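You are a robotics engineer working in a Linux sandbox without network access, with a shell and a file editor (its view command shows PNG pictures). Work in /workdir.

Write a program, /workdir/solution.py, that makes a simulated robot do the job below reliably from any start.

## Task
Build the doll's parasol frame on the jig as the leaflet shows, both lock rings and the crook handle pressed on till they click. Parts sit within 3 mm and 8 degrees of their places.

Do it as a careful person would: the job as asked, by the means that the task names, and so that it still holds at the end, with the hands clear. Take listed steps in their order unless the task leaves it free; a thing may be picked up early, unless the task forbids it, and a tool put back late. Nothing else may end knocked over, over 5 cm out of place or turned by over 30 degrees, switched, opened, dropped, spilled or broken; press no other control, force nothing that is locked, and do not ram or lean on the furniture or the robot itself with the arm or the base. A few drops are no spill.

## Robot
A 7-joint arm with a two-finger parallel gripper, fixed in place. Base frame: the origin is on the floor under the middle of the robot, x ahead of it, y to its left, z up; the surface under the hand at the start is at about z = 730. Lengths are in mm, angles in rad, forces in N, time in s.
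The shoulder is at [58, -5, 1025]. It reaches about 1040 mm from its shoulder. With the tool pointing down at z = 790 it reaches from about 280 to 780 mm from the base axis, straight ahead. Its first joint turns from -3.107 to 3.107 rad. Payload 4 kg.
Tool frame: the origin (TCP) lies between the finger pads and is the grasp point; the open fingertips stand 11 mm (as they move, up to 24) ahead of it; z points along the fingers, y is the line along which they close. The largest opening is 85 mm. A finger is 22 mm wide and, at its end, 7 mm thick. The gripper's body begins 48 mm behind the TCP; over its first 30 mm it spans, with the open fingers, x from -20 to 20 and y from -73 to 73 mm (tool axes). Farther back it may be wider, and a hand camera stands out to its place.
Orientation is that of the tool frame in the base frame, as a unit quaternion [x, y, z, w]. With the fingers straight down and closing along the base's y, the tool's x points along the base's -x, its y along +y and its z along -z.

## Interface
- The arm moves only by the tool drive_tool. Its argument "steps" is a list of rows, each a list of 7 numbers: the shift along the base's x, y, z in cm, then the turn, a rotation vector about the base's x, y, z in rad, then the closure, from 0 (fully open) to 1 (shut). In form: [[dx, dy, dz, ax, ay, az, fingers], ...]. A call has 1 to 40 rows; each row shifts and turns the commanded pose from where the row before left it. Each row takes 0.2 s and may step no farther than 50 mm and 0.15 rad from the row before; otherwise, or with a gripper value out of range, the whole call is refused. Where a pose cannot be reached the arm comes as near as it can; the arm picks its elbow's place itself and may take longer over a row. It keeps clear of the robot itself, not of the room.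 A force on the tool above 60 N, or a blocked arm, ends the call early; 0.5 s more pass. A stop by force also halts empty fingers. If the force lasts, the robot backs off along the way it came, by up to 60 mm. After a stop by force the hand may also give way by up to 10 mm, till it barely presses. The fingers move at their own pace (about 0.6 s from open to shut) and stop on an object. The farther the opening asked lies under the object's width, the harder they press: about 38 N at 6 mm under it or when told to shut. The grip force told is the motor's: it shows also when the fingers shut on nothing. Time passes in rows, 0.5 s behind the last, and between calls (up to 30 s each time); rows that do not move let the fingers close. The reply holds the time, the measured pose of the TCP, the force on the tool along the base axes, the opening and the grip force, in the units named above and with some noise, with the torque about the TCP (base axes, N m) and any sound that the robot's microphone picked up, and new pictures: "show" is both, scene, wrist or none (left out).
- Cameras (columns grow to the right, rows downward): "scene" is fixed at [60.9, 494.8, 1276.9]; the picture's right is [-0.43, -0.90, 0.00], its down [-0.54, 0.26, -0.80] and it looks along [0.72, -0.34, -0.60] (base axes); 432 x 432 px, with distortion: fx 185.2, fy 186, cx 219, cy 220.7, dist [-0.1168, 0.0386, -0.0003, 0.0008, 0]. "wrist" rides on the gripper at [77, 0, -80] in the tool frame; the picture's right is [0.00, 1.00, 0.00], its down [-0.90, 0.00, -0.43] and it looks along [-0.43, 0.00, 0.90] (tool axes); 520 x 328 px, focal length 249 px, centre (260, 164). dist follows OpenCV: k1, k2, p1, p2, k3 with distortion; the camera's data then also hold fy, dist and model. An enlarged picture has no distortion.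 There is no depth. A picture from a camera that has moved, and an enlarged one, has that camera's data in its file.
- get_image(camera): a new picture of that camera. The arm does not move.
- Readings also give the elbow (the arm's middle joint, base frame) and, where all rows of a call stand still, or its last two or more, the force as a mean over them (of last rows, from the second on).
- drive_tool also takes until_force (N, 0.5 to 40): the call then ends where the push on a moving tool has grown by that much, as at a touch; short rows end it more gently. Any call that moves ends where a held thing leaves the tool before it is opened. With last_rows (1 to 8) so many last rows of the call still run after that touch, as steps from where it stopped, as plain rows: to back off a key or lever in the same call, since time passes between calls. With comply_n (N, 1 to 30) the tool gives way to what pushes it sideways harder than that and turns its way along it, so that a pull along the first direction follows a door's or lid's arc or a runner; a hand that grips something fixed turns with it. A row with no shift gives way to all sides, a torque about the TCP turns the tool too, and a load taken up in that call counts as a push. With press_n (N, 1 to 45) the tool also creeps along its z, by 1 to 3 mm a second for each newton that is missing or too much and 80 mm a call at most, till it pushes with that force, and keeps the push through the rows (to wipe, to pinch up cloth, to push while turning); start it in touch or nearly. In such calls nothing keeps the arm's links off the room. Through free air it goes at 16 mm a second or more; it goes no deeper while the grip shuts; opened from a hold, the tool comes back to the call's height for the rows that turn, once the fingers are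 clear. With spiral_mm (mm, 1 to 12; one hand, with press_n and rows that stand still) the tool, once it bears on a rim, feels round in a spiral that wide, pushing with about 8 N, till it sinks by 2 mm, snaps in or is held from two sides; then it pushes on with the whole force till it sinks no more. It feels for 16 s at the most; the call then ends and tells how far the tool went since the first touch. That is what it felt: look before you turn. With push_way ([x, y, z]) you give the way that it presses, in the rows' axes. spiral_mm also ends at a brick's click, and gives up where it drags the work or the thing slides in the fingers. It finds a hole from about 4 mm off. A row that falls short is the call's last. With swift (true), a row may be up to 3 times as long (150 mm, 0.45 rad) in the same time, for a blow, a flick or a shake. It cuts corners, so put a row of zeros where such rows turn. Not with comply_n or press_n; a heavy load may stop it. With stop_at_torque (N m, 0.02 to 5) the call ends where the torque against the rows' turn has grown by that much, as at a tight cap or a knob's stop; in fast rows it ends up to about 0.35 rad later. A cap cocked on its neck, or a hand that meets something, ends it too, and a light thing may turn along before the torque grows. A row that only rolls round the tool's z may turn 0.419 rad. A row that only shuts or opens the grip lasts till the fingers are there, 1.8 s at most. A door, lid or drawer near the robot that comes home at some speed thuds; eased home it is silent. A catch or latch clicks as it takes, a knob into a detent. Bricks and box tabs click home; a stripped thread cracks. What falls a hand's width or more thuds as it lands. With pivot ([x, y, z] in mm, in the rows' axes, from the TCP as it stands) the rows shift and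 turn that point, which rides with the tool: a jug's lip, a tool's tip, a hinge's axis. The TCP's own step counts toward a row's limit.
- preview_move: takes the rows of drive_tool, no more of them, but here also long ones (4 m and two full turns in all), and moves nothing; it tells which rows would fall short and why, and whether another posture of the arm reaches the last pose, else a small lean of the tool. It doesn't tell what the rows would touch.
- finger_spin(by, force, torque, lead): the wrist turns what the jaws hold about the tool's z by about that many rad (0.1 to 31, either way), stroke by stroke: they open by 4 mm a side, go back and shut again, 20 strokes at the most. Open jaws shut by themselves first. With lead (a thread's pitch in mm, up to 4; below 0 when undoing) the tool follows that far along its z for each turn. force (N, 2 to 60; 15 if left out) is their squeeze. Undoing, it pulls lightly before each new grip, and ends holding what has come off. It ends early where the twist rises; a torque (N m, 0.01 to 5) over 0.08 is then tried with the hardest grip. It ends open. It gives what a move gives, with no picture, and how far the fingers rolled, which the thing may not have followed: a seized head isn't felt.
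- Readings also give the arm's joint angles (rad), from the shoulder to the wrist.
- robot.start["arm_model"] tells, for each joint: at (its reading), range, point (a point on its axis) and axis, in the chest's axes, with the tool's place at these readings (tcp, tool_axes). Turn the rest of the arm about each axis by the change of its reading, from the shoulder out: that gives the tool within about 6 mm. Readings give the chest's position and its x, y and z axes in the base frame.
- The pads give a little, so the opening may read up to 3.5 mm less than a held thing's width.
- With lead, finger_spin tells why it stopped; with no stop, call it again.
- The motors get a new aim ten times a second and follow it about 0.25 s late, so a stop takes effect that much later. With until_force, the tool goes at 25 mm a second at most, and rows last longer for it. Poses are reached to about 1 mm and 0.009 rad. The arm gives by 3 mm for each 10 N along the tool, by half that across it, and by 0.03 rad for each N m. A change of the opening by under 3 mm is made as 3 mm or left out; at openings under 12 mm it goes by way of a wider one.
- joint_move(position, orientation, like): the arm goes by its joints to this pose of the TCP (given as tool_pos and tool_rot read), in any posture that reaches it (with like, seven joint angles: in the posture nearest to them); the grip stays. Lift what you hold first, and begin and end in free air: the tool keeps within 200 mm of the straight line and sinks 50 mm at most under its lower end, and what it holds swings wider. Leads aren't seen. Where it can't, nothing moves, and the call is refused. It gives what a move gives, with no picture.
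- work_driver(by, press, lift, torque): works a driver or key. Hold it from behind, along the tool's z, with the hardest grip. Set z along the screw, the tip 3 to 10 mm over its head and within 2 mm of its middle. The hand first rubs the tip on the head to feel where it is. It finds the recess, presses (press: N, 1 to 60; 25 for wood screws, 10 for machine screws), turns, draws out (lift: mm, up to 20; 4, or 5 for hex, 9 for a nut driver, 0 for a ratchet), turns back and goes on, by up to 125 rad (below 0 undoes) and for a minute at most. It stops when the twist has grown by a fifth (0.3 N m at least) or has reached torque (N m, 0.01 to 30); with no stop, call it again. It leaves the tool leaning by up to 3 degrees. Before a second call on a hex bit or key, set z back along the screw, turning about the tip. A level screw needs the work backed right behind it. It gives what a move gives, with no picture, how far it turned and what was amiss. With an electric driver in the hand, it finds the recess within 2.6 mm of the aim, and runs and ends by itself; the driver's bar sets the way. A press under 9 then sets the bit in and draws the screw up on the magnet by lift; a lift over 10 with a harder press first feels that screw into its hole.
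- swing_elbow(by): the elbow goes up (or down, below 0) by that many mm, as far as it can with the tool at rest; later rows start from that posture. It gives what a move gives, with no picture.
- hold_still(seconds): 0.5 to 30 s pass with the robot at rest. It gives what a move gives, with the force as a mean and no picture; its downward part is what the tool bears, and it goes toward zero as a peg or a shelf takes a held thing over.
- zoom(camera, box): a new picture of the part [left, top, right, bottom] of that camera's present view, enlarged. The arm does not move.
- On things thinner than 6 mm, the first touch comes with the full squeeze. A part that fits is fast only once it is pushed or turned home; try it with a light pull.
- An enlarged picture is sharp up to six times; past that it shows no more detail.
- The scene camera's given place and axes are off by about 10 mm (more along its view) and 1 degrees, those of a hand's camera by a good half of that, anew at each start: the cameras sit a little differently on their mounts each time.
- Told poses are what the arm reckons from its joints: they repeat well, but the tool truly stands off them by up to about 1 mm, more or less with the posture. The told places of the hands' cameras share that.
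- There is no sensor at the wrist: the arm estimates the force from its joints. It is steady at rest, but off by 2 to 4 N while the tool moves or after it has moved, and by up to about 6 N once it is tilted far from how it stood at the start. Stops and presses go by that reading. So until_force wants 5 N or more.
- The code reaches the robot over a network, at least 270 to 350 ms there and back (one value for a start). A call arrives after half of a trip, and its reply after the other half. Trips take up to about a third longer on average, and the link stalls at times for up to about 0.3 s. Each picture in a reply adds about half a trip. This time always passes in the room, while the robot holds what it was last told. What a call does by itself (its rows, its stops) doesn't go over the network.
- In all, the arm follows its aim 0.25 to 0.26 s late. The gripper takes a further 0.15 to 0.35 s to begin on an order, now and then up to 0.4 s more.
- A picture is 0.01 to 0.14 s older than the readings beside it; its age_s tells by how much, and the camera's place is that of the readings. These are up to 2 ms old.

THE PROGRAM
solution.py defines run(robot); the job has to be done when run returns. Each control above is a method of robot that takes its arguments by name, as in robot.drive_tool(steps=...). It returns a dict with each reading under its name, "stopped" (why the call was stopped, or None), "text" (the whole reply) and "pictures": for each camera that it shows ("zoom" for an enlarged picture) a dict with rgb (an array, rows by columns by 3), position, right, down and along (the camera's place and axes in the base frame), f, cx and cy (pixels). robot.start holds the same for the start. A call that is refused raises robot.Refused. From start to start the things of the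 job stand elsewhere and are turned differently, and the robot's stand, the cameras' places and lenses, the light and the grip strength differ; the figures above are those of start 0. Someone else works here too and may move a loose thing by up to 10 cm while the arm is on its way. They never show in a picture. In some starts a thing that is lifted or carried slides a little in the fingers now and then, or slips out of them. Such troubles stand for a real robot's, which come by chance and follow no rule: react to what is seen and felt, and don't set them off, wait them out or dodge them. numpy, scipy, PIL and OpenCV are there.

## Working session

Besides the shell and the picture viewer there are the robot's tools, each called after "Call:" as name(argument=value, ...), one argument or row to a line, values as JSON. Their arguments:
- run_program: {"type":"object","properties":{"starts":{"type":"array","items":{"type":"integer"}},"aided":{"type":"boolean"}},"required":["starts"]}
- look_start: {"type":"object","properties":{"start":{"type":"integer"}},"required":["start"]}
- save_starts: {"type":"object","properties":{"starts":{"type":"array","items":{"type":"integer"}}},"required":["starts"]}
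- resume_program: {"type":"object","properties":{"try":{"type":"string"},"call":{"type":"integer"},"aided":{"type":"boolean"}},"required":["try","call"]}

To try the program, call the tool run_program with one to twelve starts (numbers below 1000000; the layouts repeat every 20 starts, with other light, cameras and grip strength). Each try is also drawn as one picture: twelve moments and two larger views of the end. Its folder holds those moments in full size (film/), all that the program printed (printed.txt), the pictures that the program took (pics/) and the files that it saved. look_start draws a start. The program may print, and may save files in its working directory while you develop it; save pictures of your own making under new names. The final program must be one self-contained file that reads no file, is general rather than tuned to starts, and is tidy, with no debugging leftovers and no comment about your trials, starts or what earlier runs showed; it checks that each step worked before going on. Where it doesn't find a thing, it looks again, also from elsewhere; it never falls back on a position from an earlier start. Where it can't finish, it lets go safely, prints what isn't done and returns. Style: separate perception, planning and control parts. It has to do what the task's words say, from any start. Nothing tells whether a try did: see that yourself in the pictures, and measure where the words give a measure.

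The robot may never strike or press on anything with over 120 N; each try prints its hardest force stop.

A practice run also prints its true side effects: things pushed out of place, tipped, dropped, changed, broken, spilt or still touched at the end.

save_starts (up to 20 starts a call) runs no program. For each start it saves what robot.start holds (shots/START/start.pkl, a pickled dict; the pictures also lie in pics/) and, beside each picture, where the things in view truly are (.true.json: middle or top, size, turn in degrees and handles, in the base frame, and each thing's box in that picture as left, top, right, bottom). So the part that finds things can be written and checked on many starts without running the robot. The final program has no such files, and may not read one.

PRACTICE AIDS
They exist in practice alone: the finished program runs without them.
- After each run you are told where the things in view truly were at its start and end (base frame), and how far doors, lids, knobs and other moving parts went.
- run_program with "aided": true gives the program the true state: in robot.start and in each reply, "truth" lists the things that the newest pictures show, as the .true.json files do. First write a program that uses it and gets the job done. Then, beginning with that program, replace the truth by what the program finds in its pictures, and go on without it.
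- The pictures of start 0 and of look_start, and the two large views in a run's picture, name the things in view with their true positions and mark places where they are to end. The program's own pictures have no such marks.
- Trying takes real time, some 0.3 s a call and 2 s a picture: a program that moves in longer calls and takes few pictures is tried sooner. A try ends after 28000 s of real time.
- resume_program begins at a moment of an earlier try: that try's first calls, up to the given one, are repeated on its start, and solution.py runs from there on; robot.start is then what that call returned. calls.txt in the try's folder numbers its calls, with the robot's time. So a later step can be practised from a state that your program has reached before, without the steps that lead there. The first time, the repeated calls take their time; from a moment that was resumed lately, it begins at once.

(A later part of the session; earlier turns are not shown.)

```bash
cd /workdir && cat src/50_arm.py src/55_scout.py
```

```text
# ======================================================================================
# Control: the arm, its gripper and its camera
# ======================================================================================

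class Setback(Exception):
    """A step did not go as planned; it may be tried again."""


class Impasse(Exception):
    """The job can't go on."""


class Arm:
    """Keeps the latest readings, the commanded pose (aim), and whether a push fit has been heard to click home."""

    def __init__(self, robot):
        self.robot = robot
        self.lens = Lens()
        self.asked_opening, self.gripping = MAX_OPENING, False
        self.clicked = False
        self._note(robot.start)
        self.aim = self.pose
        self.lens.note(self.pose, robot.start["pictures"]["wrist"])

    def _note(self, reply):
        self.reply = reply
        self.pose = shift(*reply["tool_pos"])
        self.pose[:3, :3] = Rotation.from_quat(reply["tool_rot"]).as_matrix()
        self.joints = np.array(reply["joint angles"], float)
        self.opening = float(reply["width"])
        self.heard = re.findall(r"\w+", " ".join(re.findall(r"^heard:(.*)", reply.get("text", ""), re.MULTILINE)))
        for sound in self.heard:
            self.clicked = sound in ("snap", "click") or (self.clicked and sound != "pop")
        self.slipped = "left the tool" in (reply.get("stopped") or "")

    def _call(self, control, **arguments):
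        try:
            self._note(control(**arguments))
        except self.robot.Refused as refusal:
            raise Setback(f"the robot refused a move: {refusal}") from None

    def drive(self, path, **options):
        """Drives a row to each pose of the path. Returns why it stopped short, if it did."""
        closure = float(1 - self.asked_opening / MAX_OPENING)
        for first in range(0, len(path), 40):
            rows, last = [], self.aim
            for pose in path[first:first + 40]:
                turning = rotation_vector(pose[:3, :3] @ last[:3, :3].T)
                rows.append([*map(float, (pose[:3, 3] - last[:3, 3]) / 10), *map(float, turning), closure])
                last = pose
            self._call(self.robot.drive_tool, steps=rows, **options)
            if self.reply["stopped"] or "out of reach" in self.reply["text"]:
                self.aim = self.pose
                return self.reply["stopped"] or "out of reach"
            self.aim = last
        return None

    def move(self, goal, row_shift=ROW_SHIFT):
        """Goes straight to a pose through free air."""
        stopped = self.drive(stretch(self.aim, goal, row_shift))
        if stopped:
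            raise Setback(f"the arm stopped on its way: {stopped}")

    def follow(self, route):
        """Goes along a route. Tells whether it got through; it doesn't if the robot refuses the change of posture."""
        stopped = self.drive(route.first)
        if route.swap and not stopped:
            pose, like = route.swap
            quaternion = Rotation.from_matrix(pose[:3, :3]).as_quat()
            try:
                self._note(self.robot.joint_move(position=pose[:3, 3].tolist(), orientation=quaternion.tolist(), like=like.tolist()))
            except self.robot.Refused:
                return False
            stopped = self.reply["stopped"]
            self.aim = self.pose if stopped else pose
            stopped = stopped or self.drive(route.last)
        if stopped:
            raise Setback(f"the arm stopped on its way: {stopped}")
        return True

    def centre_elbow(self, allowed):
        """Swings the elbow up if it stands farther out to a side than allowed."""
        if elbow_offset(*forward(self.joints[None])[::2])[0] > allowed:
            self._call(self.robot.swing_elbow, by=300)

    def ask_opening(self, opening):
        """Has the fingers go to this opening during the next rows."""
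        self.asked_opening, self.gripping = min(opening, MAX_OPENING), False

    def set_opening(self, opening):
        self.ask_opening(opening)
        self.drive([self.aim])

    def squeeze(self, width):
        """Grips a thing of this width with full force, yet so that the fingers won't shut far should it slip out."""
        self.set_opening(max(width - 9, 0))
        self.gripping = True

    def picture(self, points=None, margin=6.0):
        """A picture from the hand's camera, enlarged to show these points with a margin (mm) round them."""
        box = None if points is None else self._box(np.atleast_2d(points), margin)
        reply = self.robot.get_image(camera="wrist") if box is None else self.robot.zoom(camera="wrist", box=box)
        picture = reply["pictures"]["wrist" if box is None else "zoom"]
        self.lens.note(self.pose, picture)
        view = View(picture, self.lens, self.opening)
        drift = twist_between(self.aim, view.tool)
        if norm(drift[:3]) < 3:
            self.aim = nudged(self.aim, 0.5 * drift)
        return view

    def _box(self, points, margin):
        whole = self.robot.start["pictures"]["wrist"]
        size = np.array(whole["rgb"].shape[1::-1], float)
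        local = apply(inverse(self.aim @ self.lens.told @ self.lens.pose), points)
        depth = np.maximum(local[:, 2:], 30)
        pixels = [whole["cx"], whole["cy"]] + whole["f"] * local[:, :2] / depth
        low = np.clip((pixels - margin * whole["f"] / depth).min(0), 0, size)
        high = np.clip((pixels + margin * whole["f"] / depth).max(0), 0, size)
        share = max(((high - low) / size).max() / 1.1, 1 / 6.6)
        if share > 0.85:
            return None
        corner = np.clip((low + high - share * size) / 2, 0, (1 - share) * size)
        return [int(value) for value in (*corner, *(corner + share * size))]


# ======================================================================================
# Control: looking round
# ======================================================================================

KIT = {NOTCH: 1, RUNNER: 1, CUP: 1, RING: 2, SLEEVE: 1, COLLAR: 1, CROOK: 1, RIB: 6, STRETCHER: 6}
WORKSPACE = (np.array([300.0, 200.0]), 850, 5)


class Scout:
    """Moves the hand's camera about, and keeps what is known of the things."""

    def __init__(self, arm):
        self.arm = arm
        self.fixtures, self.parts = {}, []
        self.chart, self.overviews = None, 0
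        self.done, self.last_seen = {}, None

    @property
    def held(self):
        return next((part for part in self.parts if part.in_hand), None)

    @property
    def jig(self):
        return self.fixtures[JIG]

    def things(self, without=None):
        return [body for body in [*self.fixtures.values(), *self.parts] if body is not without and not body.in_hand]

    def carried(self):
        opening = self.arm.opening if self.held else max(self.arm.opening, self.arm.asked_opening)
        return hand_bodies(opening) + [self.held] * (self.held is not None)

    def reach(self, work):
        """Goes round all known things to the first of these tool poses, in a posture fit for them all, if there is a way."""
        arm, obstacles, may_swap = self.arm, Obstacles(self.things()), True
        for allowed, rise in ((130, 0), (30, 0), (30, 60)):
            clear = way_out(arm.aim, obstacles, self.carried())
            clear = raised(clear, rise * (clear[2, 3] < TABLE_Z + 300))
            if clear[2, 3] > arm.aim[2, 3] + 1:
                arm.move(clear, 10)
            arm.centre_elbow(allowed)
            route = RoutePlanner(arm.aim, arm.joints, work, obstacles, self.carried(), self.chart).best(may_swap)
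            if route and arm.follow(route):
                return True
            may_swap = route is None
        return False

    def travel(self, work):
        if not self.reach(work):
            raise Setback("there is no free route")

    def look(self, points, distance, elevation, side=None, avoid=(), margin=6.0):
        """Goes to see the points from a free viewpoint."""
        points = np.atleast_2d(points)
        middle = (points.min(0) + points.max(0)) / 2
        for _ in range(3):
            pose = plan_view(middle, distance, elevation, Obstacles(self.things()), self.arm.joints, self.carried(), side, avoid)
            if pose is None:
                break
            if self.reach([pose]):
                return self.arm.picture(points, margin)
            avoid = [*avoid, bearing(apply(pose, NOMINAL_MOUNT[:3, 3]) - middle)]
        raise Setback("there is no free viewpoint")

    def look_round(self, points, distance, elevations, margin, shunned=()):
        """Views of the points from different sides, and if possible not from the shunned ones."""
        views, middle = [], np.atleast_2d(points).mean(0)
        for elevation in elevations:
            taken = [bearing(view.eye - middle) for view in views]
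            views.append(self.look(points, distance, elevation * DEG, avoid=[*taken, *shunned], margin=margin))
        return views

    def overview(self):
        """Charts the table from a fan of high viewpoints, each time from other ones."""
        if not self.held:
            self.arm.ask_opening(MAX_OPENING)
        wider, radius = 12 * (self.overviews % 4), (540, 470, 600)[self.overviews % 3]
        self.overviews += 1
        sides = np.arange(-42 - wider, 110 + wider, 25) * DEG
        if self.chart is not None and JIG in self.fixtures:
            table = self.chart.places[self.chart.table > 0]
            sides = [side for side in sides if norm(table - 600 * heading(side)[:2]).min() < 60]
        if bearing(self.arm.aim[:3, 3]) > np.mean(sides):
            sides = sides[::-1]
        views = []
        for side in sides:
            self.travel([shift(*(radius * heading(side) + (TABLE_Z + 420) * UP)) @ tool_axes(side + np.pi / 2, -25 * DEG)])
            views.append(self.arm.picture())
        self.arm.lens.balance(views)
        self.chart = Chart(views, *WORKSPACE)

    def survey(self):
        """Finds the fixtures and all parts."""
        for attempt in range(4):
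            self.overview()
            found = {fixture: self.chart.find_fixture(fixture) for fixture in FIXTURES}
            found = {fixture: Body(fixture.shape, pose) for fixture, (score, pose) in found.items() if score > FIXTURE_SCORE}
            if len(found) == len(FIXTURES) or (attempt and {JIG, BOARD, RACK} <= set(found)):
                break
        else:
            raise Impasse("the jig, the board or the rack is nowhere to be seen")
        self.fixtures, self.parts = found, []
        views = self.calibrate()
        for fixture in (BOARD, RACK):
            views.append(self.measure(fixture))
            self.parts += [Part(kind.shape, found[fixture].pose @ place, kind=kind) for kind, place in fixture.holds]
        if LEAFLET in found:
            found[LEAFLET].slack = (12, 20, 0, 0, 0, 0.04)
            fit(self.chart.views, [found[LEAFLET]], reach=10)
        self.jig.pose = self.jig.pose @ turn_z(SIXTH * round(wrap(yaw_of(found[BOARD].pose) - yaw_of(self.jig.pose)) / SIXTH))
        self.chart = Chart(self.chart.views + views, *WORKSPACE)
        self.search(self.chart, 2)
        for _ in range(2):
            self.find_missing()

    def calibrate(self):
        """Finds the jig's exact pose, and how the camera truly sits on the hand."""
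        self.jig.slack, lens_slack = (6, 6, 0, 0, 0, 0.04), [6, 6, 10, 0.012, 0.012, 0.012]
        fit(self.chart.views, [self.jig], reach=7, lens_slack=lens_slack, wobble=0.4)
        centre = apply(self.jig.pose, [0, 0, 110])
        views = [self.look(centre, distance, elevation * DEG, bearing(centre) + turned, margin=200)
                 for turned, distance, elevation in ((-2, 200, 52), (-0.9, 290, 62), (0.4, 190, 72), (1.9, 200, 48))]
        fit(views, [self.jig], reach=10, lens_slack=lens_slack, wobble=0.4)
        if self.jig.score < FIXTURE_SCORE:
            raise Setback("the jig doesn't look as it should")
        return views

    def measure(self, fixture):
        """Finds the exact pose of the board or the rack, and which way round it stands with its load of parts."""
        body = self.fixtures[fixture]
        slab = Body(Shape().prism(fixture.patch, 0, fixture.level), body.pose, (6, 6, 0, 0, 0, 0.04))
        fit(self.chart.views, [slab], self.things(body), 6)
        loaded = Body(Shape().add(fixture.shape, np.eye(4)), slab.pose, (2, 2, 0, 0, 0, 0.01))
        for kind, place in fixture.holds:
            loaded.shape.add(kind.shape, place)
        view = self.look(apply(slab.pose, fixture.patch), 330, 80 * DEG, margin=50)
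        best_fit([view], loaded, [slab.pose, slab.pose @ turn_z(np.pi)], self.things(body), 4)
        body.pose = loaded.pose
        return view

    def jig_in(self, chart):
        """The jig's pose as a chart shows it, turned as little as may be from its known one."""
        pose = chart.find_fixture(JIG)[1]
        return pose @ turn_z(SIXTH * round(wrap(yaw_of(self.jig.pose) - yaw_of(pose)) / SIXTH))

    def track_jig(self):
        """Looks at the jig and follows it, with all that is on it, if it has been pushed. Returns views lined up with it."""
        views = self.look_round(apply(self.jig.pose, [0, 0, 50]), 250, (68, 68), 150)
        others = [*self.things(self.jig), *filter(None, [self.held])]
        seen = Body(JIG.shape, self.jig.pose, (5, 5, 0, 0, 0, 0.04))
        fit(views, [seen], others, 8, wobble=0.3)
        if seen.score < FIXTURE_SCORE:
            seen.pose = self.jig_in(Chart(views, self.jig.pose[:3, 3], 330, 4))
            fit(views, [seen], others, 8, wobble=0.3)
        if seen.score < FIXTURE_SCORE:
            self.overview()
            seen.pose = self.jig_in(self.chart)
            views = self.look_round(apply(seen.pose, [0, 0, 50]), 280, (68, 68), 150)
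            fit(views, [seen], others, 8, wobble=0.3)
        if seen.score < FIXTURE_SCORE:
            raise Setback("the jig isn't to be seen")
        if np.max(np.divide(gap(seen.pose, self.jig.pose), (1.1, 0.008))) > 1:
            motion = seen.pose @ inverse(self.jig.pose)
            for body in (self.jig, *self.done.values()):
                body.pose = motion @ body.pose
        fit(views, [Body(JIG.shape, self.jig.pose)], others, 3, wobble=0.7)
        return views

    def missing(self):
        return [kind for kind, count in KIT.items() for _ in range(count - sum(part.kind is kind for part in self.parts))]

    def forget(self, part):
        self.last_seen = apply(self.arm.pose @ part.pose if part.in_hand else part.pose, part.kind.middle)
        self.parts.remove(part)
        self.done = {step: other for step, other in self.done.items() if other is not part}

    def find_missing(self, near=None):
        """Finds the parts whose places aren't known: first round a given place, then all over the table."""
        if near is not None and self.missing():
            near = np.r_[near[:2], TABLE_Z + 30]
            views = self.look_round(near, 270, (70, 66, 66), 300)
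            self.review(views)
            self.search(Chart(views, near, 260, 3), 2, near)
        if self.missing():
            self.overview()
            self.search(self.chart, min(self.overviews, 4), near)

    def search(self, chart, tries, near=None):
        """Looks closely at the places where the chart shows the colours of missing parts."""
        for kind in self.missing():
            known = self.parts + [body for fixture, body in self.fixtures.items() if fixture is LEAFLET]
            clues = [clues_in(view, kind, known, self.chart.table_in(view)) for view in chart.views]
            spots = chart.spots(kind, clues)
            if near is not None:
                spots.sort(key=lambda spot: -spot[0] / (1 + (norm(spot[1][:2] - near[:2]) / 300) ** 2))
            for _, place in spots[:tries]:
                if self.identify(kind, find_bar(kind, chart.views, clues, place) if isinstance(kind, Rod) else place[None]):
                    break

    def look_closely(self, kind, points, margin, count, earlier=()):
        """Close views of a part at these points (its middle, or a rod's two ends), from other sides than the earlier ones."""
        shunned = [bearing(view.eye - points.mean(0)) for view in earlier]
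        if isinstance(kind, Rod):
            shunned += [bearing(points[0] - points[1]), bearing(points[1] - points[0])]
            return self.look_round(points, 150 + 0.6 * kind.radius, (60, 60)[:count], margin, shunned)
        return self.look_round(points, 150 + 1.5 * kind.radius, (70, 60)[-count:], 1.3 * kind.radius + margin, shunned)

    def identify(self, kind, points):
        """Looks closely at these points; if such a part lies there, it is added to the known ones."""
        try:
            views = self.look_closely(kind, points, 22, 2)
            part = locate(kind, views, points.mean(0), self.things())
            if part:
                views += self.look_closely(kind, apply(part.pose, kind.marks), 16, 1, views)
                part = polish(part, views, self.things())
        except Setback:
            return False
        return self.admit(part)

    def admit(self, part):
        """Adds a part that has been seen to the known ones, unless it is one of them."""
        if part is None or any(other.kind is part.kind and apart(part.kind, part.pose, other.pose) < 3 for other in self.parts):
            return False
        self.parts.append(replace(part, stray=True))
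        return True

    def unsecured(self):
        """The parts that a knock may shift: the loose ones, and the rods that no lock ring holds yet."""
        rings = sum(step.kind is RING for step in self.done)
        return [part for part in self.parts if part not in self.done.values() or part.kind in (RIB, STRETCHER)[rings:]]

    def shows(self, views, part, pose):
        """Whether the views show the part in this pose. Also gives the pose in which it fits them best."""
        kind = part.kind
        seen = Part(part.shape, pose, slack_for(kind, (1, 1, 1.5, 0.02, 0.6 / kind.radius, 1.2 / kind.radius)), kind=kind)
        return judge(seen, views, self.things(part), 2) > kind.agreement and apart(kind, seen.pose, pose) < 3.5, seen.pose

    def review(self, views):
        """Looks closely at the unsecured parts that these views don't show where they are thought to be."""
        for part in self.unsecured():
            points = apply(part.pose, part.kind.paint[0][1])
            good = [view for view in views if view.scale_at(part.middle) > 0.7
                    and np.mean(view.frames(view.project(points)) & ~view.hidden(points, self.things(part))) > 0.6]
            if good and not self.shows(good, part, part.pose)[0]:
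                self.recheck(part)

    def examine(self, part, likely):
        """The part as close views show it at or near its pose, if they do. A likely pose is kept unless they speak against it."""
        views = self.look_closely(part.kind, apply(part.pose, part.kind.marks), 16, 2)
        return part if likely and self.shows(views, part, part.pose)[0] else polish(part, views, self.things(part))

    def recheck(self, part):
        """Tells whether close views show a part in its known pose. If not, it is taken for loose or for missing."""
        seen = self.examine(part, part in self.done.values())
        if seen and apart(part.kind, seen.pose, part.pose) < 3.5:
            return True
        self.forget(part)
        self.admit(seen)
        return False
```

```bash
cd /workdir && cat src/40_motion.py
```

```text
# ======================================================================================
# Planning: the arm's postures and its routes
# ======================================================================================

SHOULDER = np.array([60.0, 0.0, 1024.6])
UPPER_ARM, FOREARM, HAND_LENGTH = 420.7, 314.4, 309.5
JOINT_LOW = np.array([-3.05, -0.4, -3.05, 0.035, -3.05, -2.04, -3.05])
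JOINT_HIGH = np.array([3.05, 2.2, 3.05, 2.53, 3.05, 2.04, 3.05])
LINKS = ((0, 0, 0), (0, -11.8, UPPER_ARM), (0, 0, 0), (0, 12.8, FOREARM), (0, 0, 0), (0, 0, HAND_LENGTH), (0, 0, 0))
ROW_SHIFT, LOADED_ROW_SHIFT, ROW_TURN = 44.0, 25.0, 0.135
SAFE_INLAND = 50.0
UNUSABLE = 1e3


def joint_turns(index, angles):
    """The rotations of one joint for a batch of angles, and its axis."""
    c, s, zero, one = np.cos(angles), np.sin(angles), np.zeros_like(angles), np.ones_like(angles)
    if index % 2:
        return np.stack([c, zero, s, zero, one, zero, -s, zero, c], 1).reshape(-1, 3, 3), np.array([0, 1.0, 0])
    sign = 1.0 if index == 0 else -1.0
    return np.stack([c, -sign * s, zero, sign * s, c, zero, zero, zero, one], 1).reshape(-1, 3, 3), sign * UP


def forward(joints):
    """For a batch of postures: the tool's poses, the Jacobians (m, rad) and the elbows."""
    axes, place = np.tile(np.eye(3), (len(joints), 1, 1)), np.tile(SHOULDER, (len(joints), 1))
    hinges, places = [], []
    for index, link in enumerate(LINKS):
        turns, axis = joint_turns(index, joints[:, index])
        hinges.append(axes @ axis)
        places.append(place)
        axes = axes @ turns
        place = place + axes @ np.array(link, float)
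    hinges, places = np.stack(hinges, 1), np.stack(places, 1)
    poses = np.tile(np.eye(4), (len(joints), 1, 1))
    poses[:, :3, :3], poses[:, :3, 3] = axes * [-1, -1, 1], place
    jacobians = np.concatenate([np.cross(hinges, place[:, None] - places) / 1000, hinges], 2).transpose(0, 2, 1)
    return poses, jacobians, places[:, 3]


def wrist_of(pose):
    return pose[:3, 3] - HAND_LENGTH * pose[:3, 2]


def postures(pose):
    """Postures, elbow up, that put the tool near this pose."""
    reach = wrist_of(pose) - SHOULDER
    distance = norm(reach)
    if not 250 < distance < UPPER_ARM + FOREARM - 3:
        return np.zeros((0, 7))
    out = reach / distance
    along = (distance ** 2 + UPPER_ARM ** 2 - FOREARM ** 2) / (2 * distance)
    up = unit(UP - out * out[2])
    swivels = np.linspace(-0.9, 0.9, 13)[:, None]
    elbows = along * out + np.sqrt(UPPER_ARM ** 2 - along ** 2) * (np.cos(swivels) * up + np.sin(swivels) * np.cross(out, up))
    forwards = np.where(elbows[:, :2] @ out[:2] > -40, 1, -1)
    q1 = np.arctan2(elbows[:, 1] * forwards, elbows[:, 0] * forwards)
    q2 = np.arccos(elbows[:, 2] / UPPER_ARM) * forwards
    axes = joint_turns(0, q1)[0] @ joint_turns(1, q2)[0]
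    forearm = np.einsum("nij,ni->nj", axes, unit(reach - elbows))
    q3, q4 = np.arctan2(-forearm[:, 1], forearm[:, 0]), np.arccos(forearm[:, 2])
    axes = axes @ joint_turns(2, q3)[0] @ joint_turns(3, q4)[0]
    rest = axes.transpose(0, 2, 1) @ (pose[:3, :3] * [-1, -1, 1])
    q5, q6 = -np.arctan2(rest[:, 1, 2], rest[:, 0, 2]), np.arccos(np.clip(rest[:, 2, 2], -1, 1))
    q7 = -np.arctan2(rest[:, 2, 1], -rest[:, 2, 0])
    plain = np.c_[q1, q2, q3, q4, q5, q6, q7]
    return np.vstack([plain, np.c_[plain[:, :4], wrap(q5 + np.pi), -q6, wrap(q7 + np.pi)]])


def elbow_offset(poses, elbows):
    """How far each elbow has swung out of the upright plane through the shoulder and the wrist."""
    out = unit((poses[:, :3, 3] - HAND_LENGTH * poses[:, :3, 2] - SHOULDER)[:, :2])
    return np.abs(out[:, 0] * (elbows - SHOULDER)[:, 1] - out[:, 1] * (elbows - SHOULDER)[:, 0])


def strain(joints, poses, jacobians, elbows):
    """How near each posture is to a joint's end, to a singularity, to the robot's body or to the bench."""
    room = np.minimum(joints - JOINT_LOW, JOINT_HIGH - joints)
    ease = np.sqrt(np.maximum(np.linalg.eigvalsh(jacobians @ jacobians.transpose(0, 2, 1))[:, 0], 1e-9))
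    cost = 2 * np.sum(np.maximum(1 - room / 0.35, 0) ** 2, 1) + (0.06 / ease) ** 2
    cost += np.maximum(1 - (elbows[:, 2] - SHOULDER[2]) / 200, 0) ** 2 + (elbow_offset(poses, elbows) / 260) ** 4
    return cost + UNUSABLE * ((room.min(1) < 0.06) | (ease < 0.018) | (elbows[:, 2] < SHOULDER[2] + 30))


def track(joints, path):
    """Follows a path of poses from a batch of postures as the arm would: last postures, worst strains."""
    joints, worst = joints.copy(), np.zeros(len(joints))
    for pose in path:
        for _ in range(6):
            poses, jacobians, elbows = forward(joints)
            turns = Rotation.from_matrix(pose[:3, :3] @ poses[:, :3, :3].transpose(0, 2, 1)).as_rotvec()
            errors = np.c_[(pose[:3, 3] - poses[:, :3, 3]) / 1000, turns]
            if np.all((norm(errors) < 0.004) | (worst >= UNUSABLE)):
                break
            damped = jacobians @ jacobians.transpose(0, 2, 1) + 1e-4 * np.eye(6)
            steps = np.einsum("nij,ni->nj", jacobians, np.linalg.solve(damped, errors[..., None])[..., 0])
            joints += steps * np.minimum(1, 0.3 / np.maximum(np.abs(steps).max(1, keepdims=True), 1e-9))
        worst = np.maximum(worst, strain(joints, poses, jacobians, elbows) + UNUSABLE * (norm(errors) > 0.006))
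        if worst.min() >= UNUSABLE:
            break
    return joints, worst


def side_and_slant(pose):
    """Splits a tool's orientation into its camera's bearing and a slant away from straight down."""
    upright = swing(pose[:3, 2], -UP) @ pose
    return yaw_of(upright), rotation_vector(inverse(upright) @ pose)


def blend(start, end, parts, long_way=False, bow=0.0):
    """Poses between two tool poses. The tool turns about the vertical the short or the long way round,
    and its path bows out to the left by that much."""
    (side0, slant0), (side1, slant1) = side_and_slant(start), side_and_slant(end)
    sweep, chord = wrap(side1 - side0), end[:3, 3] - start[:3, 3]
    sweep -= long_way * 2 * np.pi * np.sign(sweep)
    aside = bow * unit(np.cross(UP, chord))
    return [shift(*(start[:3, 3] + part * chord + 4 * part * (1 - part) * aside)) @ tool_axes(side0 + part * sweep)
            @ turn(slant0 + part * (slant1 - slant0)) for part in parts]


def stretch(start, end, row_shift=ROW_SHIFT, long_way=False, bow=0.0, eased=True):
    """The poses of the rows from one pose to another, starting and ending gently."""
    probe = blend(start, end, (0, 0.02, 0.5, 0.52, 0.98, 1), long_way, bow)
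    full = max(50 * np.max([np.divide(gap(a, b), (row_shift, ROW_TURN)) for a, b in zip(probe[::2], probe[1::2])]), 0.01)
    count = int(np.ceil(full + 1.5 * eased))
    speeds = np.minimum(1, (np.minimum(np.arange(count), np.arange(count)[::-1]) + 1) / 2.5) if eased else np.ones(count)
    while speeds.max() * full > speeds.sum():
        speeds = np.insert(speeds, len(speeds) // 2, speeds.max())
    return blend(start, end, np.cumsum(speeds) / speeds.sum(), long_way, bow)


def along(path, step):
    """Poses, so far apart at most, along a path of straight pieces on which the tool doesn't turn."""
    poses = [path[0]]
    for start, end in zip(path, path[1:]):
        chord = end[:3, 3] - start[:3, 3]
        poses += [shift(*(part * chord)) @ start for part in np.linspace(0, 1, int(np.ceil(norm(chord) / step)) + 1)[1:]]
    return poses


def surface_points(shape, spacing=4.0):
    """Points along a shape's edges and round sides."""
    edges = np.concatenate([shape.outline(eye) for eye in np.diag([1e4, 1e4, 1e4])[:1 + bool(len(shape.barrels))]])
    points = [np.linspace(a, b, int(norm(b - a) / spacing) + 2) for a, b in edges]
    points = np.vstack([*points, shape.corners])
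    return points[np.unique(np.round(points / (0.6 * spacing)), axis=0, return_index=True)[1]]


@functools.cache
def skin(shape):
    return surface_points(shape)


class Obstacles:
    """The table and the things on it, as the hand and its load must keep clear of them."""

    def __init__(self, bodies):
        self.bodies = list(bodies)
        self.points = np.vstack([np.zeros((0, 3))] + [apply(body.pose, skin(body.shape)) for body in self.bodies])
        self.boxes = [apply(body.pose, body.shape.corners) for body in self.bodies]
        self.boxes = [(corners.min(0), corners.max(0)) for corners in self.boxes]

    def room(self, shape, pose, limit=20.0):
        """How far a shape at this pose stays from everything, up to the limit."""
        corners = apply(pose, shape.corners)
        low, high = corners.min(0) - limit, corners.max(0) + limit
        room = min(limit, corners[:, 2].min() - TABLE_Z)
        near = self.points[np.all((self.points > low) & (self.points < high), 1)]
        if len(near):
            room = min(room, shape.clearance(apply(inverse(pose), near), limit).min())
        for body, (start, end) in zip(self.bodies, self.boxes):
            inside = corners[np.all((corners > start - limit) & (corners < end + limit), 1)]
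            if len(inside):
                room = min(room, body.shape.clearance(apply(inverse(body.pose), inside), limit).min())
        return room

    def room_on(self, path, carried, limit=20.0, give_up=-np.inf):
        """The least room along a path of tool poses for the bodies that ride with the tool."""
        least = limit
        for pose, body in itertools.product(path, carried):
            least = min(least, self.room(body.shape, pose @ body.pose, least))
            if least < give_up:
                break
        return least


def hand_bodies(opening):
    """The pads and the rest of the hand."""
    return [Body(shape(round(opening)), np.eye(4), in_hand=True) for shape in (pads_shape, bulk_shape)]


def work_strain(work):
    """The least strain with which any posture gets through these tool poses."""
    starts = postures(work[0])
    return track(starts, along(work, 60))[1].min() if len(starts) else UNUSABLE


def lifted(pose, height, upright):
    """The pose raised to this height, set upright if wanted, and drawn in or out where the arm needs that."""
    if height <= pose[2, 3] and not upright:
        return pose
    farthest = np.clip(norm(wrist_of(pose) - SHOULDER), 700, 720)
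    pose = raised(pose, max(height - pose[2, 3], 0))
    if upright:
        pose = shift(*pose[:3, 3]) @ tool_axes(side_and_slant(pose)[0])
    reach = wrist_of(pose) - SHOULDER
    flat = np.clip(norm(reach[:2]), 230, np.sqrt(max(farthest ** 2 - reach[2] ** 2, 230 ** 2)))
    return shift(*(unit(reach[:2]) * flat - reach[:2])) @ pose


@dataclass
class Route:
    """Rows to drive, then (if the posture has to change) a move by the joints, then more rows."""
    first: list
    swap: tuple = None
    last: list = field(default_factory=list)


def waypoints(start, goal):
    """Pairs of poses to pass after the start and before the goal: first plain ones, from low to high, then scattered ones."""
    lowest, random = max(start[2, 3], goal[2, 3]), np.random.default_rng(0)
    heights = [lowest] + [height for height in TABLE_Z + np.array([90, 130, 180, 240, 290, 340]) if height > lowest + 15]

    def beside(pose, height, scatter):
        return lifted(shift(*random.normal(0, scatter, 2)) @ pose @ turn_z(random.normal(0, scatter / 200)), height, random.random() < 0.5)

    yield [(start, goal)] + [(lifted(start, height, upright), lifted(goal, height, upright))
                             for upright, height in itertools.product((False, True), heights)]
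    yield [(beside(start, height, scatter), beside(goal, height, 70)) for scatter in (0, 0, 0, 60, 60) for height in heights]


def is_direct(sweep):
    """Whether the tool keeps as near to the straight line as a move by the joints must."""
    places = sweep[:, :3, 3]
    line = np.linspace(places[0], places[-1], 30)
    return norm(places[:, None] - line).min(1).max() < 185 and places[:, 2].min() > line[:, 2].min() - 45


class RoutePlanner:
    """Finds a free route to the first of the poses `work` that ends in a posture fit for them all."""

    def __init__(self, start, joints, work, obstacles, carried, chart):
        self.start, self.goal, self.work, self.joints = start, work[0], along(work, 60), np.array([joints], float)
        self.obstacles, self.carried, self.chart = obstacles, carried, chart
        self.load = next((body for body in carried if isinstance(body, Part)), None)
        self.easiest = work_strain(work)
        self.bearable = max(12.0, track(self.joints, [start])[1][0] + 2)

    def best(self, may_swap):
        for pairs in waypoints(self.start, self.goal):
            pairs = [(above, over) for above, over in pairs if self.free(self.start, above) and self.free(over, self.goal)]
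            fallback = None
            for route, good in self.by_rows(pairs):
                if good:
                    return route
                fallback = fallback or route
            route = next(self.by_joints(pairs), fallback) if may_swap else fallback
            if route:
                return route
        return None

    def free(self, first, second, *manner):
        ends = [pose for pose in (first, second) if pose is self.start or pose is self.goal]
        needed = np.clip(0.7 * self.obstacles.room_on(ends, self.carried), 0.5, 12)
        return self.obstacles.room_on(stretch(first, second, 14, *manner, eased=False), self.carried, needed + 1, needed) >= needed

    def rows(self, first, second, *manner):
        return stretch(first, second, LOADED_ROW_SHIFT if self.load else ROW_SHIFT, *manner) if max(gap(first, second)) > 1e-4 else []

    def over_table(self, path):
        """Whether the load stays well away from the table's edge, as far as the path's ends allow."""
        if not self.load:
            return True
        middles = np.array([apply(pose @ self.load.pose, self.load.kind.middle) for pose in [self.start, *path]])
        depths = self.chart.inland(middles)
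        return np.all(depths > np.minimum(min(depths[0], depths[-1]) - 15, SAFE_INLAND + (middles[:, 2] - TABLE_Z) / 2))

    def by_rows(self, pairs):
        """Routes that keep the posture, and whether each ends in a good one. A load is carried low and round things if it can be."""
        for (above, over), bow, long_way in itertools.product(pairs, (0, 50, -50, 100, -100, 160, -160), (False, True)):
            if bow and not (self.load and above[2, 3] < TABLE_Z + 140):
                continue
            path = self.rows(self.start, above) + self.rows(above, over, long_way, bow) + self.rows(over, self.goal)
            if self.over_table(path):
                arrived, on_way = track(self.joints, path)
                at_work = track(arrived, self.work)[1][0] if on_way[0] < self.bearable else UNUSABLE
                if at_work < max(self.easiest + 1.2, 6) and self.free(above, over, long_way, bow):
                    yield Route(path), at_work < self.easiest + 1.2

    def by_joints(self, pairs):
        """Routes that change the posture in free air."""
        for above, over in sorted(pairs, key=lambda pair: pair[0][2, 3]):
            first, last, options = self.rows(self.start, above), self.rows(over, self.goal), postures(over)
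            risen, rising = track(self.joints, first)
            if rising[0] < self.bearable and len(options):
                options = track(options, [over])[0]
                costs = track(options, [over, *last, *self.work])[1] + 0.15 * np.abs(options - risen).max(1)
                sweeps = ((best, forward(np.linspace(risen[0], options[best], 40))[0]) for best in np.argsort(costs))
                for best, sweep in itertools.islice(filter(lambda option: is_direct(option[1]), sweeps), 3):
                    if costs[best] < UNUSABLE and self.obstacles.room_on(sweep, self.carried, 41, 40) >= 40:
                        yield Route(first, (over, options[best]), last)


def way_out(pose, obstacles, carried):
    """The lowest pose straight above this one at which the hand and its load are clear of all things."""
    for height in range(0, 260, 10):
        if obstacles.room_on([raised(pose, height)], carried, 4) >= 3:
            return raised(pose, height)
    return raised(pose, 40)
```

```bash
cd /workdir && cat src/45_handling.py; cat dev/ev.sh; cat dev/chk.py
```

```text
# ======================================================================================
# Planning: grips, the ways to and from the parts' places, and viewpoints
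# ======================================================================================

HOVER, LIFT_OFF = 38.0, 3.0
STEEPEST = 62 * DEG
PAD_ROOM, BULK_ROOM = 0.6, 3.0


@dataclass
class Way:
    """How the hand takes or leaves a part that has this pose: its path down, the posture that it needs,
    and the shifts by which it gets the part out."""
    grip: Grip
    pose: np.ndarray
    path: list
    joints: np.ndarray
    cost: float
    exit: tuple = ()


def easiest_posture(tool, joints):
    """What it costs to hold the tool at this pose, coming from these joints, and the posture for it."""
    options = postures(tool) if tool[2, 2] < -np.cos(STEEPEST) else []
    if not len(options):
        return UNUSABLE, joints
    costs = strain(options, *forward(options)) + 0.2 * np.abs(options - joints).max(1)
    return costs.min(), options[costs.argmin()]


def crowding(obstacles, path, opening):
    """What it costs to pass this near to the things around."""
    pads, bulk = hand_bodies(opening)
    poses = along(path, 6)[::-1]
    if obstacles.room_on(poses, [pads], 2, PAD_ROOM) < PAD_ROOM:
        return UNUSABLE
    room = obstacles.room_on(poses, [bulk], 14, BULK_ROOM)
    return UNUSABLE if room < BULK_ROOM else ((14 - room) / 8) ** 2


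def cheapest(ways, extra_cost):
    """The best usable way; extra_cost is slow, and is asked only about ways that may still win."""
    best = None
    for way in sorted(ways, key=lambda way: way.cost):
        if way.cost >= (UNUSABLE if best is None else best.cost - 0.3):
            break
        way.cost += extra_cost(way)
        if way.cost < (UNUSABLE if best is None else best.cost):
            best = way
    return best


def approach(tool):
    """The path down to a grip, along the pads' faces."""
    across = tool[:3, 1]
    return [shift(*(HOVER * unit(UP - across * across[2]))) @ tool, tool]


def ways_at(poses, grip, joints, path_to):
    for pose in poses:
        tool = pose @ grip.pose
        cost, posture = easiest_posture(tool, joints)
        if cost < UNUSABLE:
            yield Way(grip, pose, path_to(tool), posture, cost + 6 * tool[2, 1] ** 2)


def way_to_leave(poses, height, grip, others, joints):
    """The best way to lower a part, held with this grip, from that height into one of the poses."""
    def extra_cost(way):
        opened = crowding(others, approach(way.path[1]), grip.opening)
        if opened >= UNUSABLE or work_strain(way.path) >= UNUSABLE:
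            return UNUSABLE
        return max(opened, crowding(others, way.path, grip.width))

    return cheapest(ways_at(poses, grip, joints, lambda tool: [raised(tool, height), tool]), extra_cost)


def shifted(pose, shifts):
    return [pose] + [shift(*step) @ pose for step in shifts]


def snag(part, obstacles, shifts):
    """How much deeper than at first a part gets into other things as it goes by these shifts."""
    itself = [Body(part.shape, np.eye(4))]
    start = raised(part.pose, LIFT_OFF)
    return max(obstacles.room_on([start], itself, 0) - obstacles.room_on(along(shifted(start, shifts), 4), itself, 0), 0)


def exits(part, obstacles):
    """The ways out for a part, with their costs: straight up or, if something lies over it, after a slide."""
    ways = [(snag(part, obstacles, [80 * UP]), 0, (HOVER * UP,))]
    if ways[0][0] > 0.7:
        slides = [length * heading(angle) for length in (8, 18, 32, 50) for angle in np.arange(0, 360, 30) * DEG]
        slides += [side * length * part.pose[:3, 0] for length in (15, 35, 60) for side in (1, -1) if side * part.pose[2, 0] > -0.1]
        ways += [(snag(part, obstacles, [slide, slide + 80 * UP]), 1 + norm(slide) / 25,
                  (LIFT_OFF * UP, LIFT_OFF * UP + slide, HOVER * UP + slide)) for slide in slides]
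    return sorted(((3 * depth + cost, shifts) for depth, cost, shifts in ways), key=lambda way: way[0])[:6]


class Pickup:
    """The ways to take a part from among the other things, worked out as they are needed."""

    def __init__(self, part, others, joints, play=12.0):
        self.part, self.itself, self.others, self.joints = part, Obstacles([part]), Obstacles(others), joints
        grips = [replace(grip, play=min(grip.play, play)) for grip in part.kind.grips_at(part.pose)]
        self.grips = sorted(grips, key=lambda grip: grip.cost)
        self.exits = exits(part, self.others)
        self.way_with = functools.cache(self._way_with)

    def _way_with(self, grip):
        def extra_cost(way):
            path = approach(raised(way.path[1], grip.sink))
            opened = crowding(self.others, path, grip.opening)
            if opened >= UNUSABLE or crowding(self.itself, way.path, grip.opening) >= UNUSABLE:
                return UNUSABLE
            for cost, way.exit in self.exits:
                shut = crowding(self.others, shifted(path[1], way.exit)[::-1], grip.width)
                if shut < UNUSABLE and cost < self.exits[0][0] + 3:
                    return max(opened, shut) + cost - self.exits[0][0] + UNUSABLE * (work_strain(way.path) >= UNUSABLE)
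            return UNUSABLE

        kind, pose = self.part.kind, self.part.pose
        level = pose if kind.turns else pose @ turn_z(bearing(pose[2]))
        poses = [pose] if isinstance(kind, Rod) else [level @ twin for twin in kind.twins]
        return cheapest(ways_at(poses, grip, self.joints, approach), extra_cost)

    def way_to(self, poses, height, suits=None):
        """The way to take the part, with a grip that suits, so that it can be lowered into one of the poses."""
        best, least, misses = None, UNUSABLE, 0
        levels = np.unique(np.round([pose[2] for pose in poses], 3).reshape(-1, 4), axis=0)
        for grip in filter(suits, self.grips):
            if grip.cost > least - 0.7 or misses > 40:
                break
            slants, pads = levels @ grip.pose[:, 2], apply(grip.pose, pads_shape(round(grip.opening)).corners)
            lowest = (pads @ levels[:, :3].T + levels[:, 3]).min(0)
            if not np.any((slants < -np.cos(STEEPEST)) & (lowest > TABLE_Z + PAD_ROOM)):
                continue
            take = self.way_with(grip)
            leave = take and way_to_leave(poses, height, grip, self.others, take.joints)
            misses += take is not None and leave is None and len(poses) > 2
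            if leave and grip.cost + take.cost + leave.cost < least:
                best, least = take, grip.cost + take.cost + leave.cost
        return best


def roomier(part, obstacles, chart):
    """The level shifts, with their costs, by which a part can slide to where taller things leave it more room."""
    points = apply(part.pose, skin(part.shape))
    tall = KDTree(obstacles.points[obstacles.points[:, 2] > points[:, 2].min() + 3, :2])

    def cramp(step):
        middle = part.middle + step
        return (np.sqrt(np.mean(np.maximum(40 - tall.query((points + step)[:, :2])[0], 0) ** 2)) / 2 + norm(step) / 40
                + max(90 - chart.inland(middle[None])[0], 0) / 8 + max(abs(norm((middle - SHOULDER)[:2]) - 490) - 150, 0) / 12)

    steps = [length * heading(angle) for length in (14, 28, 45, 70) for angle in np.arange(0, 360, 15) * DEG]
    return list(itertools.islice(((cramp(step), step) for step in sorted(steps, key=cramp) if snag(part, obstacles, [step]) < 0.7), 8))


def plan_drag(part, others, joints, chart):
    """How the shut fingertips, pressed on a part, can drag it to where it has more room. The way's pose is where it ends."""
    obstacles, itself, points = Obstacles(others), Obstacles([part]), apply(part.pose, skin(part.shape))
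    tops = [point for point, near in zip(points, KDTree(points[:, :2]).query_ball_point(points[:, :2], 12))
            if point[2] > points[near, 2].max() - 0.5]
    steps, ways = roomier(part, obstacles, chart), []
    for top, side, lean, aside in itertools.product(tops[::len(tops) // 8 + 1], np.arange(0, 360, 30) * DEG, (0, 25), (0, 4, -4)):
        tool = shift(*top) @ tool_axes(side, lean * DEG) @ shift(-10 * np.sign(lean), aside, -fingertip(0))
        cost, posture = easiest_posture(tool, joints)
        if cost < UNUSABLE and crowding(obstacles, [raised(tool, -1)], 0) + crowding(itself, [raised(tool, 3)], 0) < UNUSABLE:
            cost += lean / 12 + abs(aside) / 4 + norm((top - part.middle)[:2]) / 30
            ways += [Way(None, shift(*step) @ part.pose, [raised(tool, HOVER), tool, shift(*step) @ tool], posture, cost + cramp)
                     for cramp, step in steps]

    def extra_cost(way):
        return crowding(obstacles, [*way.path, raised(way.path[-1], HOVER)], 0) + UNUSABLE * (work_strain(way.path) >= UNUSABLE)

    return cheapest(ways, extra_cost)


def free_places(chart, things, radius, half_length=0.0):
    """Sets of level poses, one for each yaw, that leave room on the bare table round a stretch of their x axes.
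    They are well within reach and away from the table's edges; the first set is the best."""
    bare, places = chart.table.copy(), chart.places.reshape(-1, 2)
    for body in things:
        bare &= ~chart.footprint(apply(body.pose, body.shape.corners))
    rooms = cv2.distanceTransform(bare, cv2.DIST_L2, 5) * chart.cell
    places = places[(rooms.ravel() > radius) & (norm(places - SHOULDER[:2]) < 720)]
    remote = np.maximum(norm(places - SHOULDER[:2]) - 520, 0) + 3 * np.maximum(100 - chart.inland(places), 0)
    sets = [[], [], []]
    for yaw in np.arange(0, 360, 30) * DEG:
        room = np.min([chart.read(rooms, places + x * heading(yaw)[:2]) for x in np.linspace(-half_length, half_length, 7)], 0)
        cost = remote + 3 * np.maximum(radius + 40 - room, 0) + UNUSABLE * (room < radius)
        for poses in sets:
            if cost.min(initial=UNUSABLE) < UNUSABLE:
                poses.append(level_pose([*places[cost.argmin()], TABLE_Z], yaw))
                cost[norm(places - poses[-1][:2, 3]) < 70] = UNUSABLE
    return list(filter(None, sets))


def overhangs(rod, slabs, things):
    """Poses in which a rod lies across a slab's edge with its plain end jutting out, rolled just so far that it
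    falls upright when let go. Fingers that hold that end by the rod's top and bottom have room beside the slab."""
    poses, obstacles = [], Obstacles(things)
    bed = Shape().box((-8, rod.tip + 4), (-8, 8), (2, 25))
    for fixture, body in slabs:
        for start, end in zip(fixture.patch, np.roll(fixture.patch, -1, 0)):
            for point in np.linspace(start, end, int(norm(end - start) / 10))[2:-2]:
                place = body.pose @ level_pose(point + fixture.level * UP, bearing(end - start) - np.pi / 2) @ shift(25 - rod.tip)
                if 300 < norm(apply(place, rod.middle)[:2] - SHOULDER[:2]) < 660 and obstacles.room(bed, place, 2) > 1:
                    poses += [place @ shift(rod.middle[0]) @ rod.resting(turn_x(roll * DEG)) for roll in (40, -40)]
    return poses


def resting_places(kind, chart, fixtures, things):
    """Sets of poses in which a part may be set down for a new grip, the more useful ones first.
    Each comes with a test of the grips that suit it, if not all do."""
    free = free_places(chart, things, 35, kind.radius) if isinstance(kind, Rod) else free_places(chart, things, kind.radius + 25)

    def on_table(attitudes, height=0.0):
        """A part that lies is easiest to set upright when its top points at the robot."""
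        for places in free:
            poses = [raised(place, height) @ kind.resting(attitude) for place in places for attitude in attitudes]
            facing = [pose for pose in poses if pose[:2, 2] @ unit((SHOULDER - pose[:3, 3])[:2]) > 0.8]
            yield from ((some, None) for some in (facing, poses) if some)

    if isinstance(kind, Rod):
        obstacles = Obstacles([thing for thing in things if isinstance(thing, Part)])
        lanes = [fixtures[RACK].pose @ place for held, place in RACK.holds if held is kind]
        lanes = [lane for lane in lanes if obstacles.room(kind.shape, lane, 5) > 4]
        for lane in sorted(lanes, key=lambda lane: norm(lane[:2, 3] - SHOULDER[:2]))[:3]:
            yield [lane], lambda grip: grip.settled is None
        yield from on_table([np.eye(4)], 2.0)
        slabs = [(fixture, fixtures[fixture]) for fixture in (BOARD, RACK)]
        yield overhangs(kind, slabs, things), lambda grip: grip.pose[0, 3] > kind.tip - 25
        yield from on_table([turn_x(roll * DEG) for roll in (90, -90, 135, -135)], 3.0)
    elif kind is CROOK:
        for height in (0.0, 6.0):
            yield from on_table([turn_x(np.pi / 2), turn_x(-np.pi / 2)], height)
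        yield from on_table([turn_x(roll * DEG) @ turn_z(spin * DEG) for roll in (90, -90) for spin in (50, -50)], 4.0)
    else:
        safe_tilt = 0.6 * np.arctan2(kind.shape.corners[:, 0].max(), kind.middle[2])
        for tilt, height in ((0, 0.0), (0, 6.0), (safe_tilt, 5.0), (np.pi / 2, 0.0)):
            yield from on_table([turn_y(-tilt), turn_x(tilt)][:1 + (kind.turns > 0 and tilt > 0)], height)


def viewpoint(point, distance, side, elevation):
    """The tool's pose that shows the point from that side, a little above the fingers."""
    eye = point + distance * (heading(side) * np.cos(elevation) + UP * np.sin(elevation))
    axes = tool_axes(side, 76 * DEG - elevation)
    return shift(*(eye - apply(axes, NOMINAL_MOUNT[:3, 3]))) @ axes


def plan_view(point, distance, elevation, obstacles, joints, carried, side=None, avoid=()):
    """A free viewpoint that the arm gets to easily: near the given side, and away from the sides to avoid."""
    ways = []
    for azimuth, slant, farther in itertools.product(np.arange(0, 360, 15) * DEG, (0, 15, -15), (1, 1.25, 1.6)):
        tool = viewpoint(point, farther * distance, azimuth, elevation + slant * DEG)
        cost = abs(slant) / 15 + 12 * (farther - 1) + sum(6 * max(0, 1 - abs(wrap(azimuth - other)) / 1.5) for other in avoid)
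        ways.append(Way(None, tool, [tool], joints, cost + (0 if side is None else 4 * wrap(azimuth - side) ** 2)))

    def extra_cost(way):
        cost, eye = easiest_posture(way.pose, joints)[0], apply(way.pose, NOMINAL_MOUNT[:3, 3])
        if cost >= UNUSABLE or obstacles.room_on(way.path, carried, 21, 20) < 20:
            return UNUSABLE
        sight = point + np.linspace(0.2, 1, 25)[:, None] * (eye - point)
        return cost + 1.5 * any(body.shape.clearance(apply(inverse(body.pose), sight), 15).min() < 12 for body in obstacles.bodies)

    best = cheapest(ways, extra_cost)
    return best and best.pose
#!/bin/bash
# ev.sh run from to : key events with line numbers
grep -n "PRINT\|=====\|locate\|polish\|forget\|>> take\|>> release\|lower ended\|let_go\|DROP\|push\|overview\|recheck\|set_down\|Traceback\|held thing\|False" runs/$1/log.txt | awk -F: -v a=${2:-0} -v b=${3:-99999} '$1>=a && $1<=b' | sed 's/  */ /g; s/\[ /[/g; s/>> advance =========//; s/>> //; s/Setback: //; s/cpu [0-9.]* //; s/\. / /g; s/\.\]/]/g; s/-0 /0 /g' | grep -v "^[0-9]*:!!.*Setback\|^[0-9]*:!! [a-z_]*: [a-z]" | cut -c1-${W:-135}
"""end-state check from the aided truth of the last pictures + summary of setbacks"""
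import sys,glob,pickle,re,numpy as np,collections
EXP={'notch':776,'sleeve':799,'runner':832,'cup':896.5,'collar':908.5,'handle':948}
for run in sorted(sum([glob.glob('/workdir/runs/%s*'%a) for a in sys.argv[1:]],[])):
    F=sorted(glob.glob(run+'/v*.pkl')); log=open(run+'/log.txt').read()
    seen={}; bad=[]
    Ts=[pickle.load(open(f,'rb'))['truth'] or [] for f in F[-14:]]
    notch=[t for T in Ts for t in T if t['name'].endswith('notch')]
    if notch:
        c=np.array(notch[-1]['centre'][:2]); yaw=notch[-1]['yaw']
        for T in Ts:
            for t in T:
                k=t['name'].split()[-1]; d=np.array(t['centre'][:2])-c; z=t['centre'][2]; r=np.hypot(*d); b=np.degrees(np.arctan2(d[1],d[0]))
                if k in('rib','stretcher'):
                    slot=round((b-yaw)/60)%6; R,Z,TL=(88.3,778,0) if k=='rib' else (51,801,28)
                    off=np.hypot(r-R,np.radians((b-yaw+30)%60-30)*r); ang=abs((t['yaw']-b+180)%360-180); tl=min(abs(t['tilt']-TL),abs(180-t['tilt']-TL) if k!='rib' else 999)
                    if r<130: seen[k,slot]=(max(off,abs(z-Z)),max(ang,tl))
                elif k=='ring':
                    if r<30: seen[k,z>800]=(max(r,abs(z-(828.6 if z>800 else 782.6))),min(t['tilt'],180-t['tilt']))
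                elif k in EXP:
                    a=t['tilt'] if k not in('sleeve','collar') else min(t['tilt'],180-t['tilt'])
                    if k=='handle': a=max(a,abs((t['yaw']-yaw+30)%60-30)); r=abs(r-18)
                    seen[k,0]=(max(r,abs(z-EXP[k])),a)
    worst=max(seen.items(),key=lambda kv:max(kv[1][0]/3,kv[1][1]/8)) if seen else None
    P=[l[6:] for l in log.split('\n') if l.startswith('PRINT')]
    S=collections.Counter('slip' if 'held thing' in p else p.replace('Setback: ','')[:50] for p in P[:-1])
    t=re.findall(r'#\d+ ([\d.]+)s',log)[-1]
    print(run.split('/')[-1],'%d/20'%len(seen),worst and '%s %.1fmm %.0fdeg'%(worst[0][0],*worst[1]),'snaps',log.count("heard: snap\n"),t,P[-1][:20],dict(S) or '')
```

```bash
cd /workdir && grep -n "pic11[5-8] \|#42[0-6] " runs/032_start114/log.txt | cut -c1-200; echo; grep -n "pic2[3-5] \|#5[2-8] " runs/032_start108/log.txt | cut -c1-220
```

```text
718:  #420 1023.8s drive_tool14 up0  pos [ 409.3 -355.9  863.5] F [ 0.4  0.9 -0.6] w 25.6  
719:  pic115 #421 zoom 2.1 view-aim [ 0.5  -0.07 -0.26] q [-0.83  0.57 -0.25  1.8   0.57  0.7   1.78]
721:  #422 1041.3s drive_tool35 up1  pos [ 399.5 -366.1  862.8] F [-1.4 -0.4  0.2] w 25.6  
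722:  pic116 #423 zoom 2.3 view-aim [ 1.3  1.2 -1.1] q [-0.61  0.64  0.59  1.74 -0.79  0.94 -1.28]
725:  #424 1049.1s drive_tool21 up-1  pos [ 423.3 -352.7  795.7] F [-1.   1.9  0.9] w 25.6  
726:  pic117 #425 zoom 2.9 view-aim [ 1.51 -0.51 -0.65] q [-0.97  0.71 -0.04  2.28  0.5  -0.54 -0.08]
728:  #426 1050.9s drive_tool2 up-1  pos [ 421.  -352.4  793.5] F [-1.6  1.7  1.6] w 25.6  
733:  pic118 #431 zoom 1.8 view-aim [0.09 0.12 1.04] q [ 0.47  0.8  -0.78  1.55  1.16  1.8   0.59]

68:  pic23 #47 zoom 3.8 view-aim [ 0.01  1.02 -0.37] q [-0.09  0.75 -0.01  1.77  0.24  1.07  0.14]
74:  #52 146.6s drive_tool24 up161  pos [553.  179.6 961.4] F [-1.4 -1.8 -0.2] w 50.7  
75:  pic24 #53 zoom 3.4 view-aim [0.26 1.11 0.2 ] q [ 0.57  0.93 -0.26  0.98  0.75  1.82  0.77]
79:  #54 149.2s drive_tool2 up0  pos [551.9 177.9 961.8] F [-0.2 -1.1 -0.7] w 50.7  
80:  #55 156.5s drive_tool40 up-5 {'until_force': 8.0} pos [552.6 177.2 822.9] F [ 0.5 -0.4  1.7] w 30.0 stopped in row 34: the held thing left the tool 
85:  #56 159.1s drive_tool5 up30  pos [552.8 176.9 853.4] F [  0.4   0.  -16.5] w 10.4  
87:  #57 162.5s drive_tool13 up110  pos [553.2 177.6 962.8] F [ -0.8  -0.5 -16.8] w 10.4  
88:  #58 167.9s drive_tool22 up-2  pos [ 457.6 -340.3  854.3] F [0.9 0.5 0.1] w 0.0 stopped in row 21: the held thing left the tool heard: thud
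95:  pic25 #61 zoom 1.4 view-aim [-0.8   1.27 -2.18] q [ 0.05  0.65  0.07  1.39 -0.45  1.25 -1.13]
```

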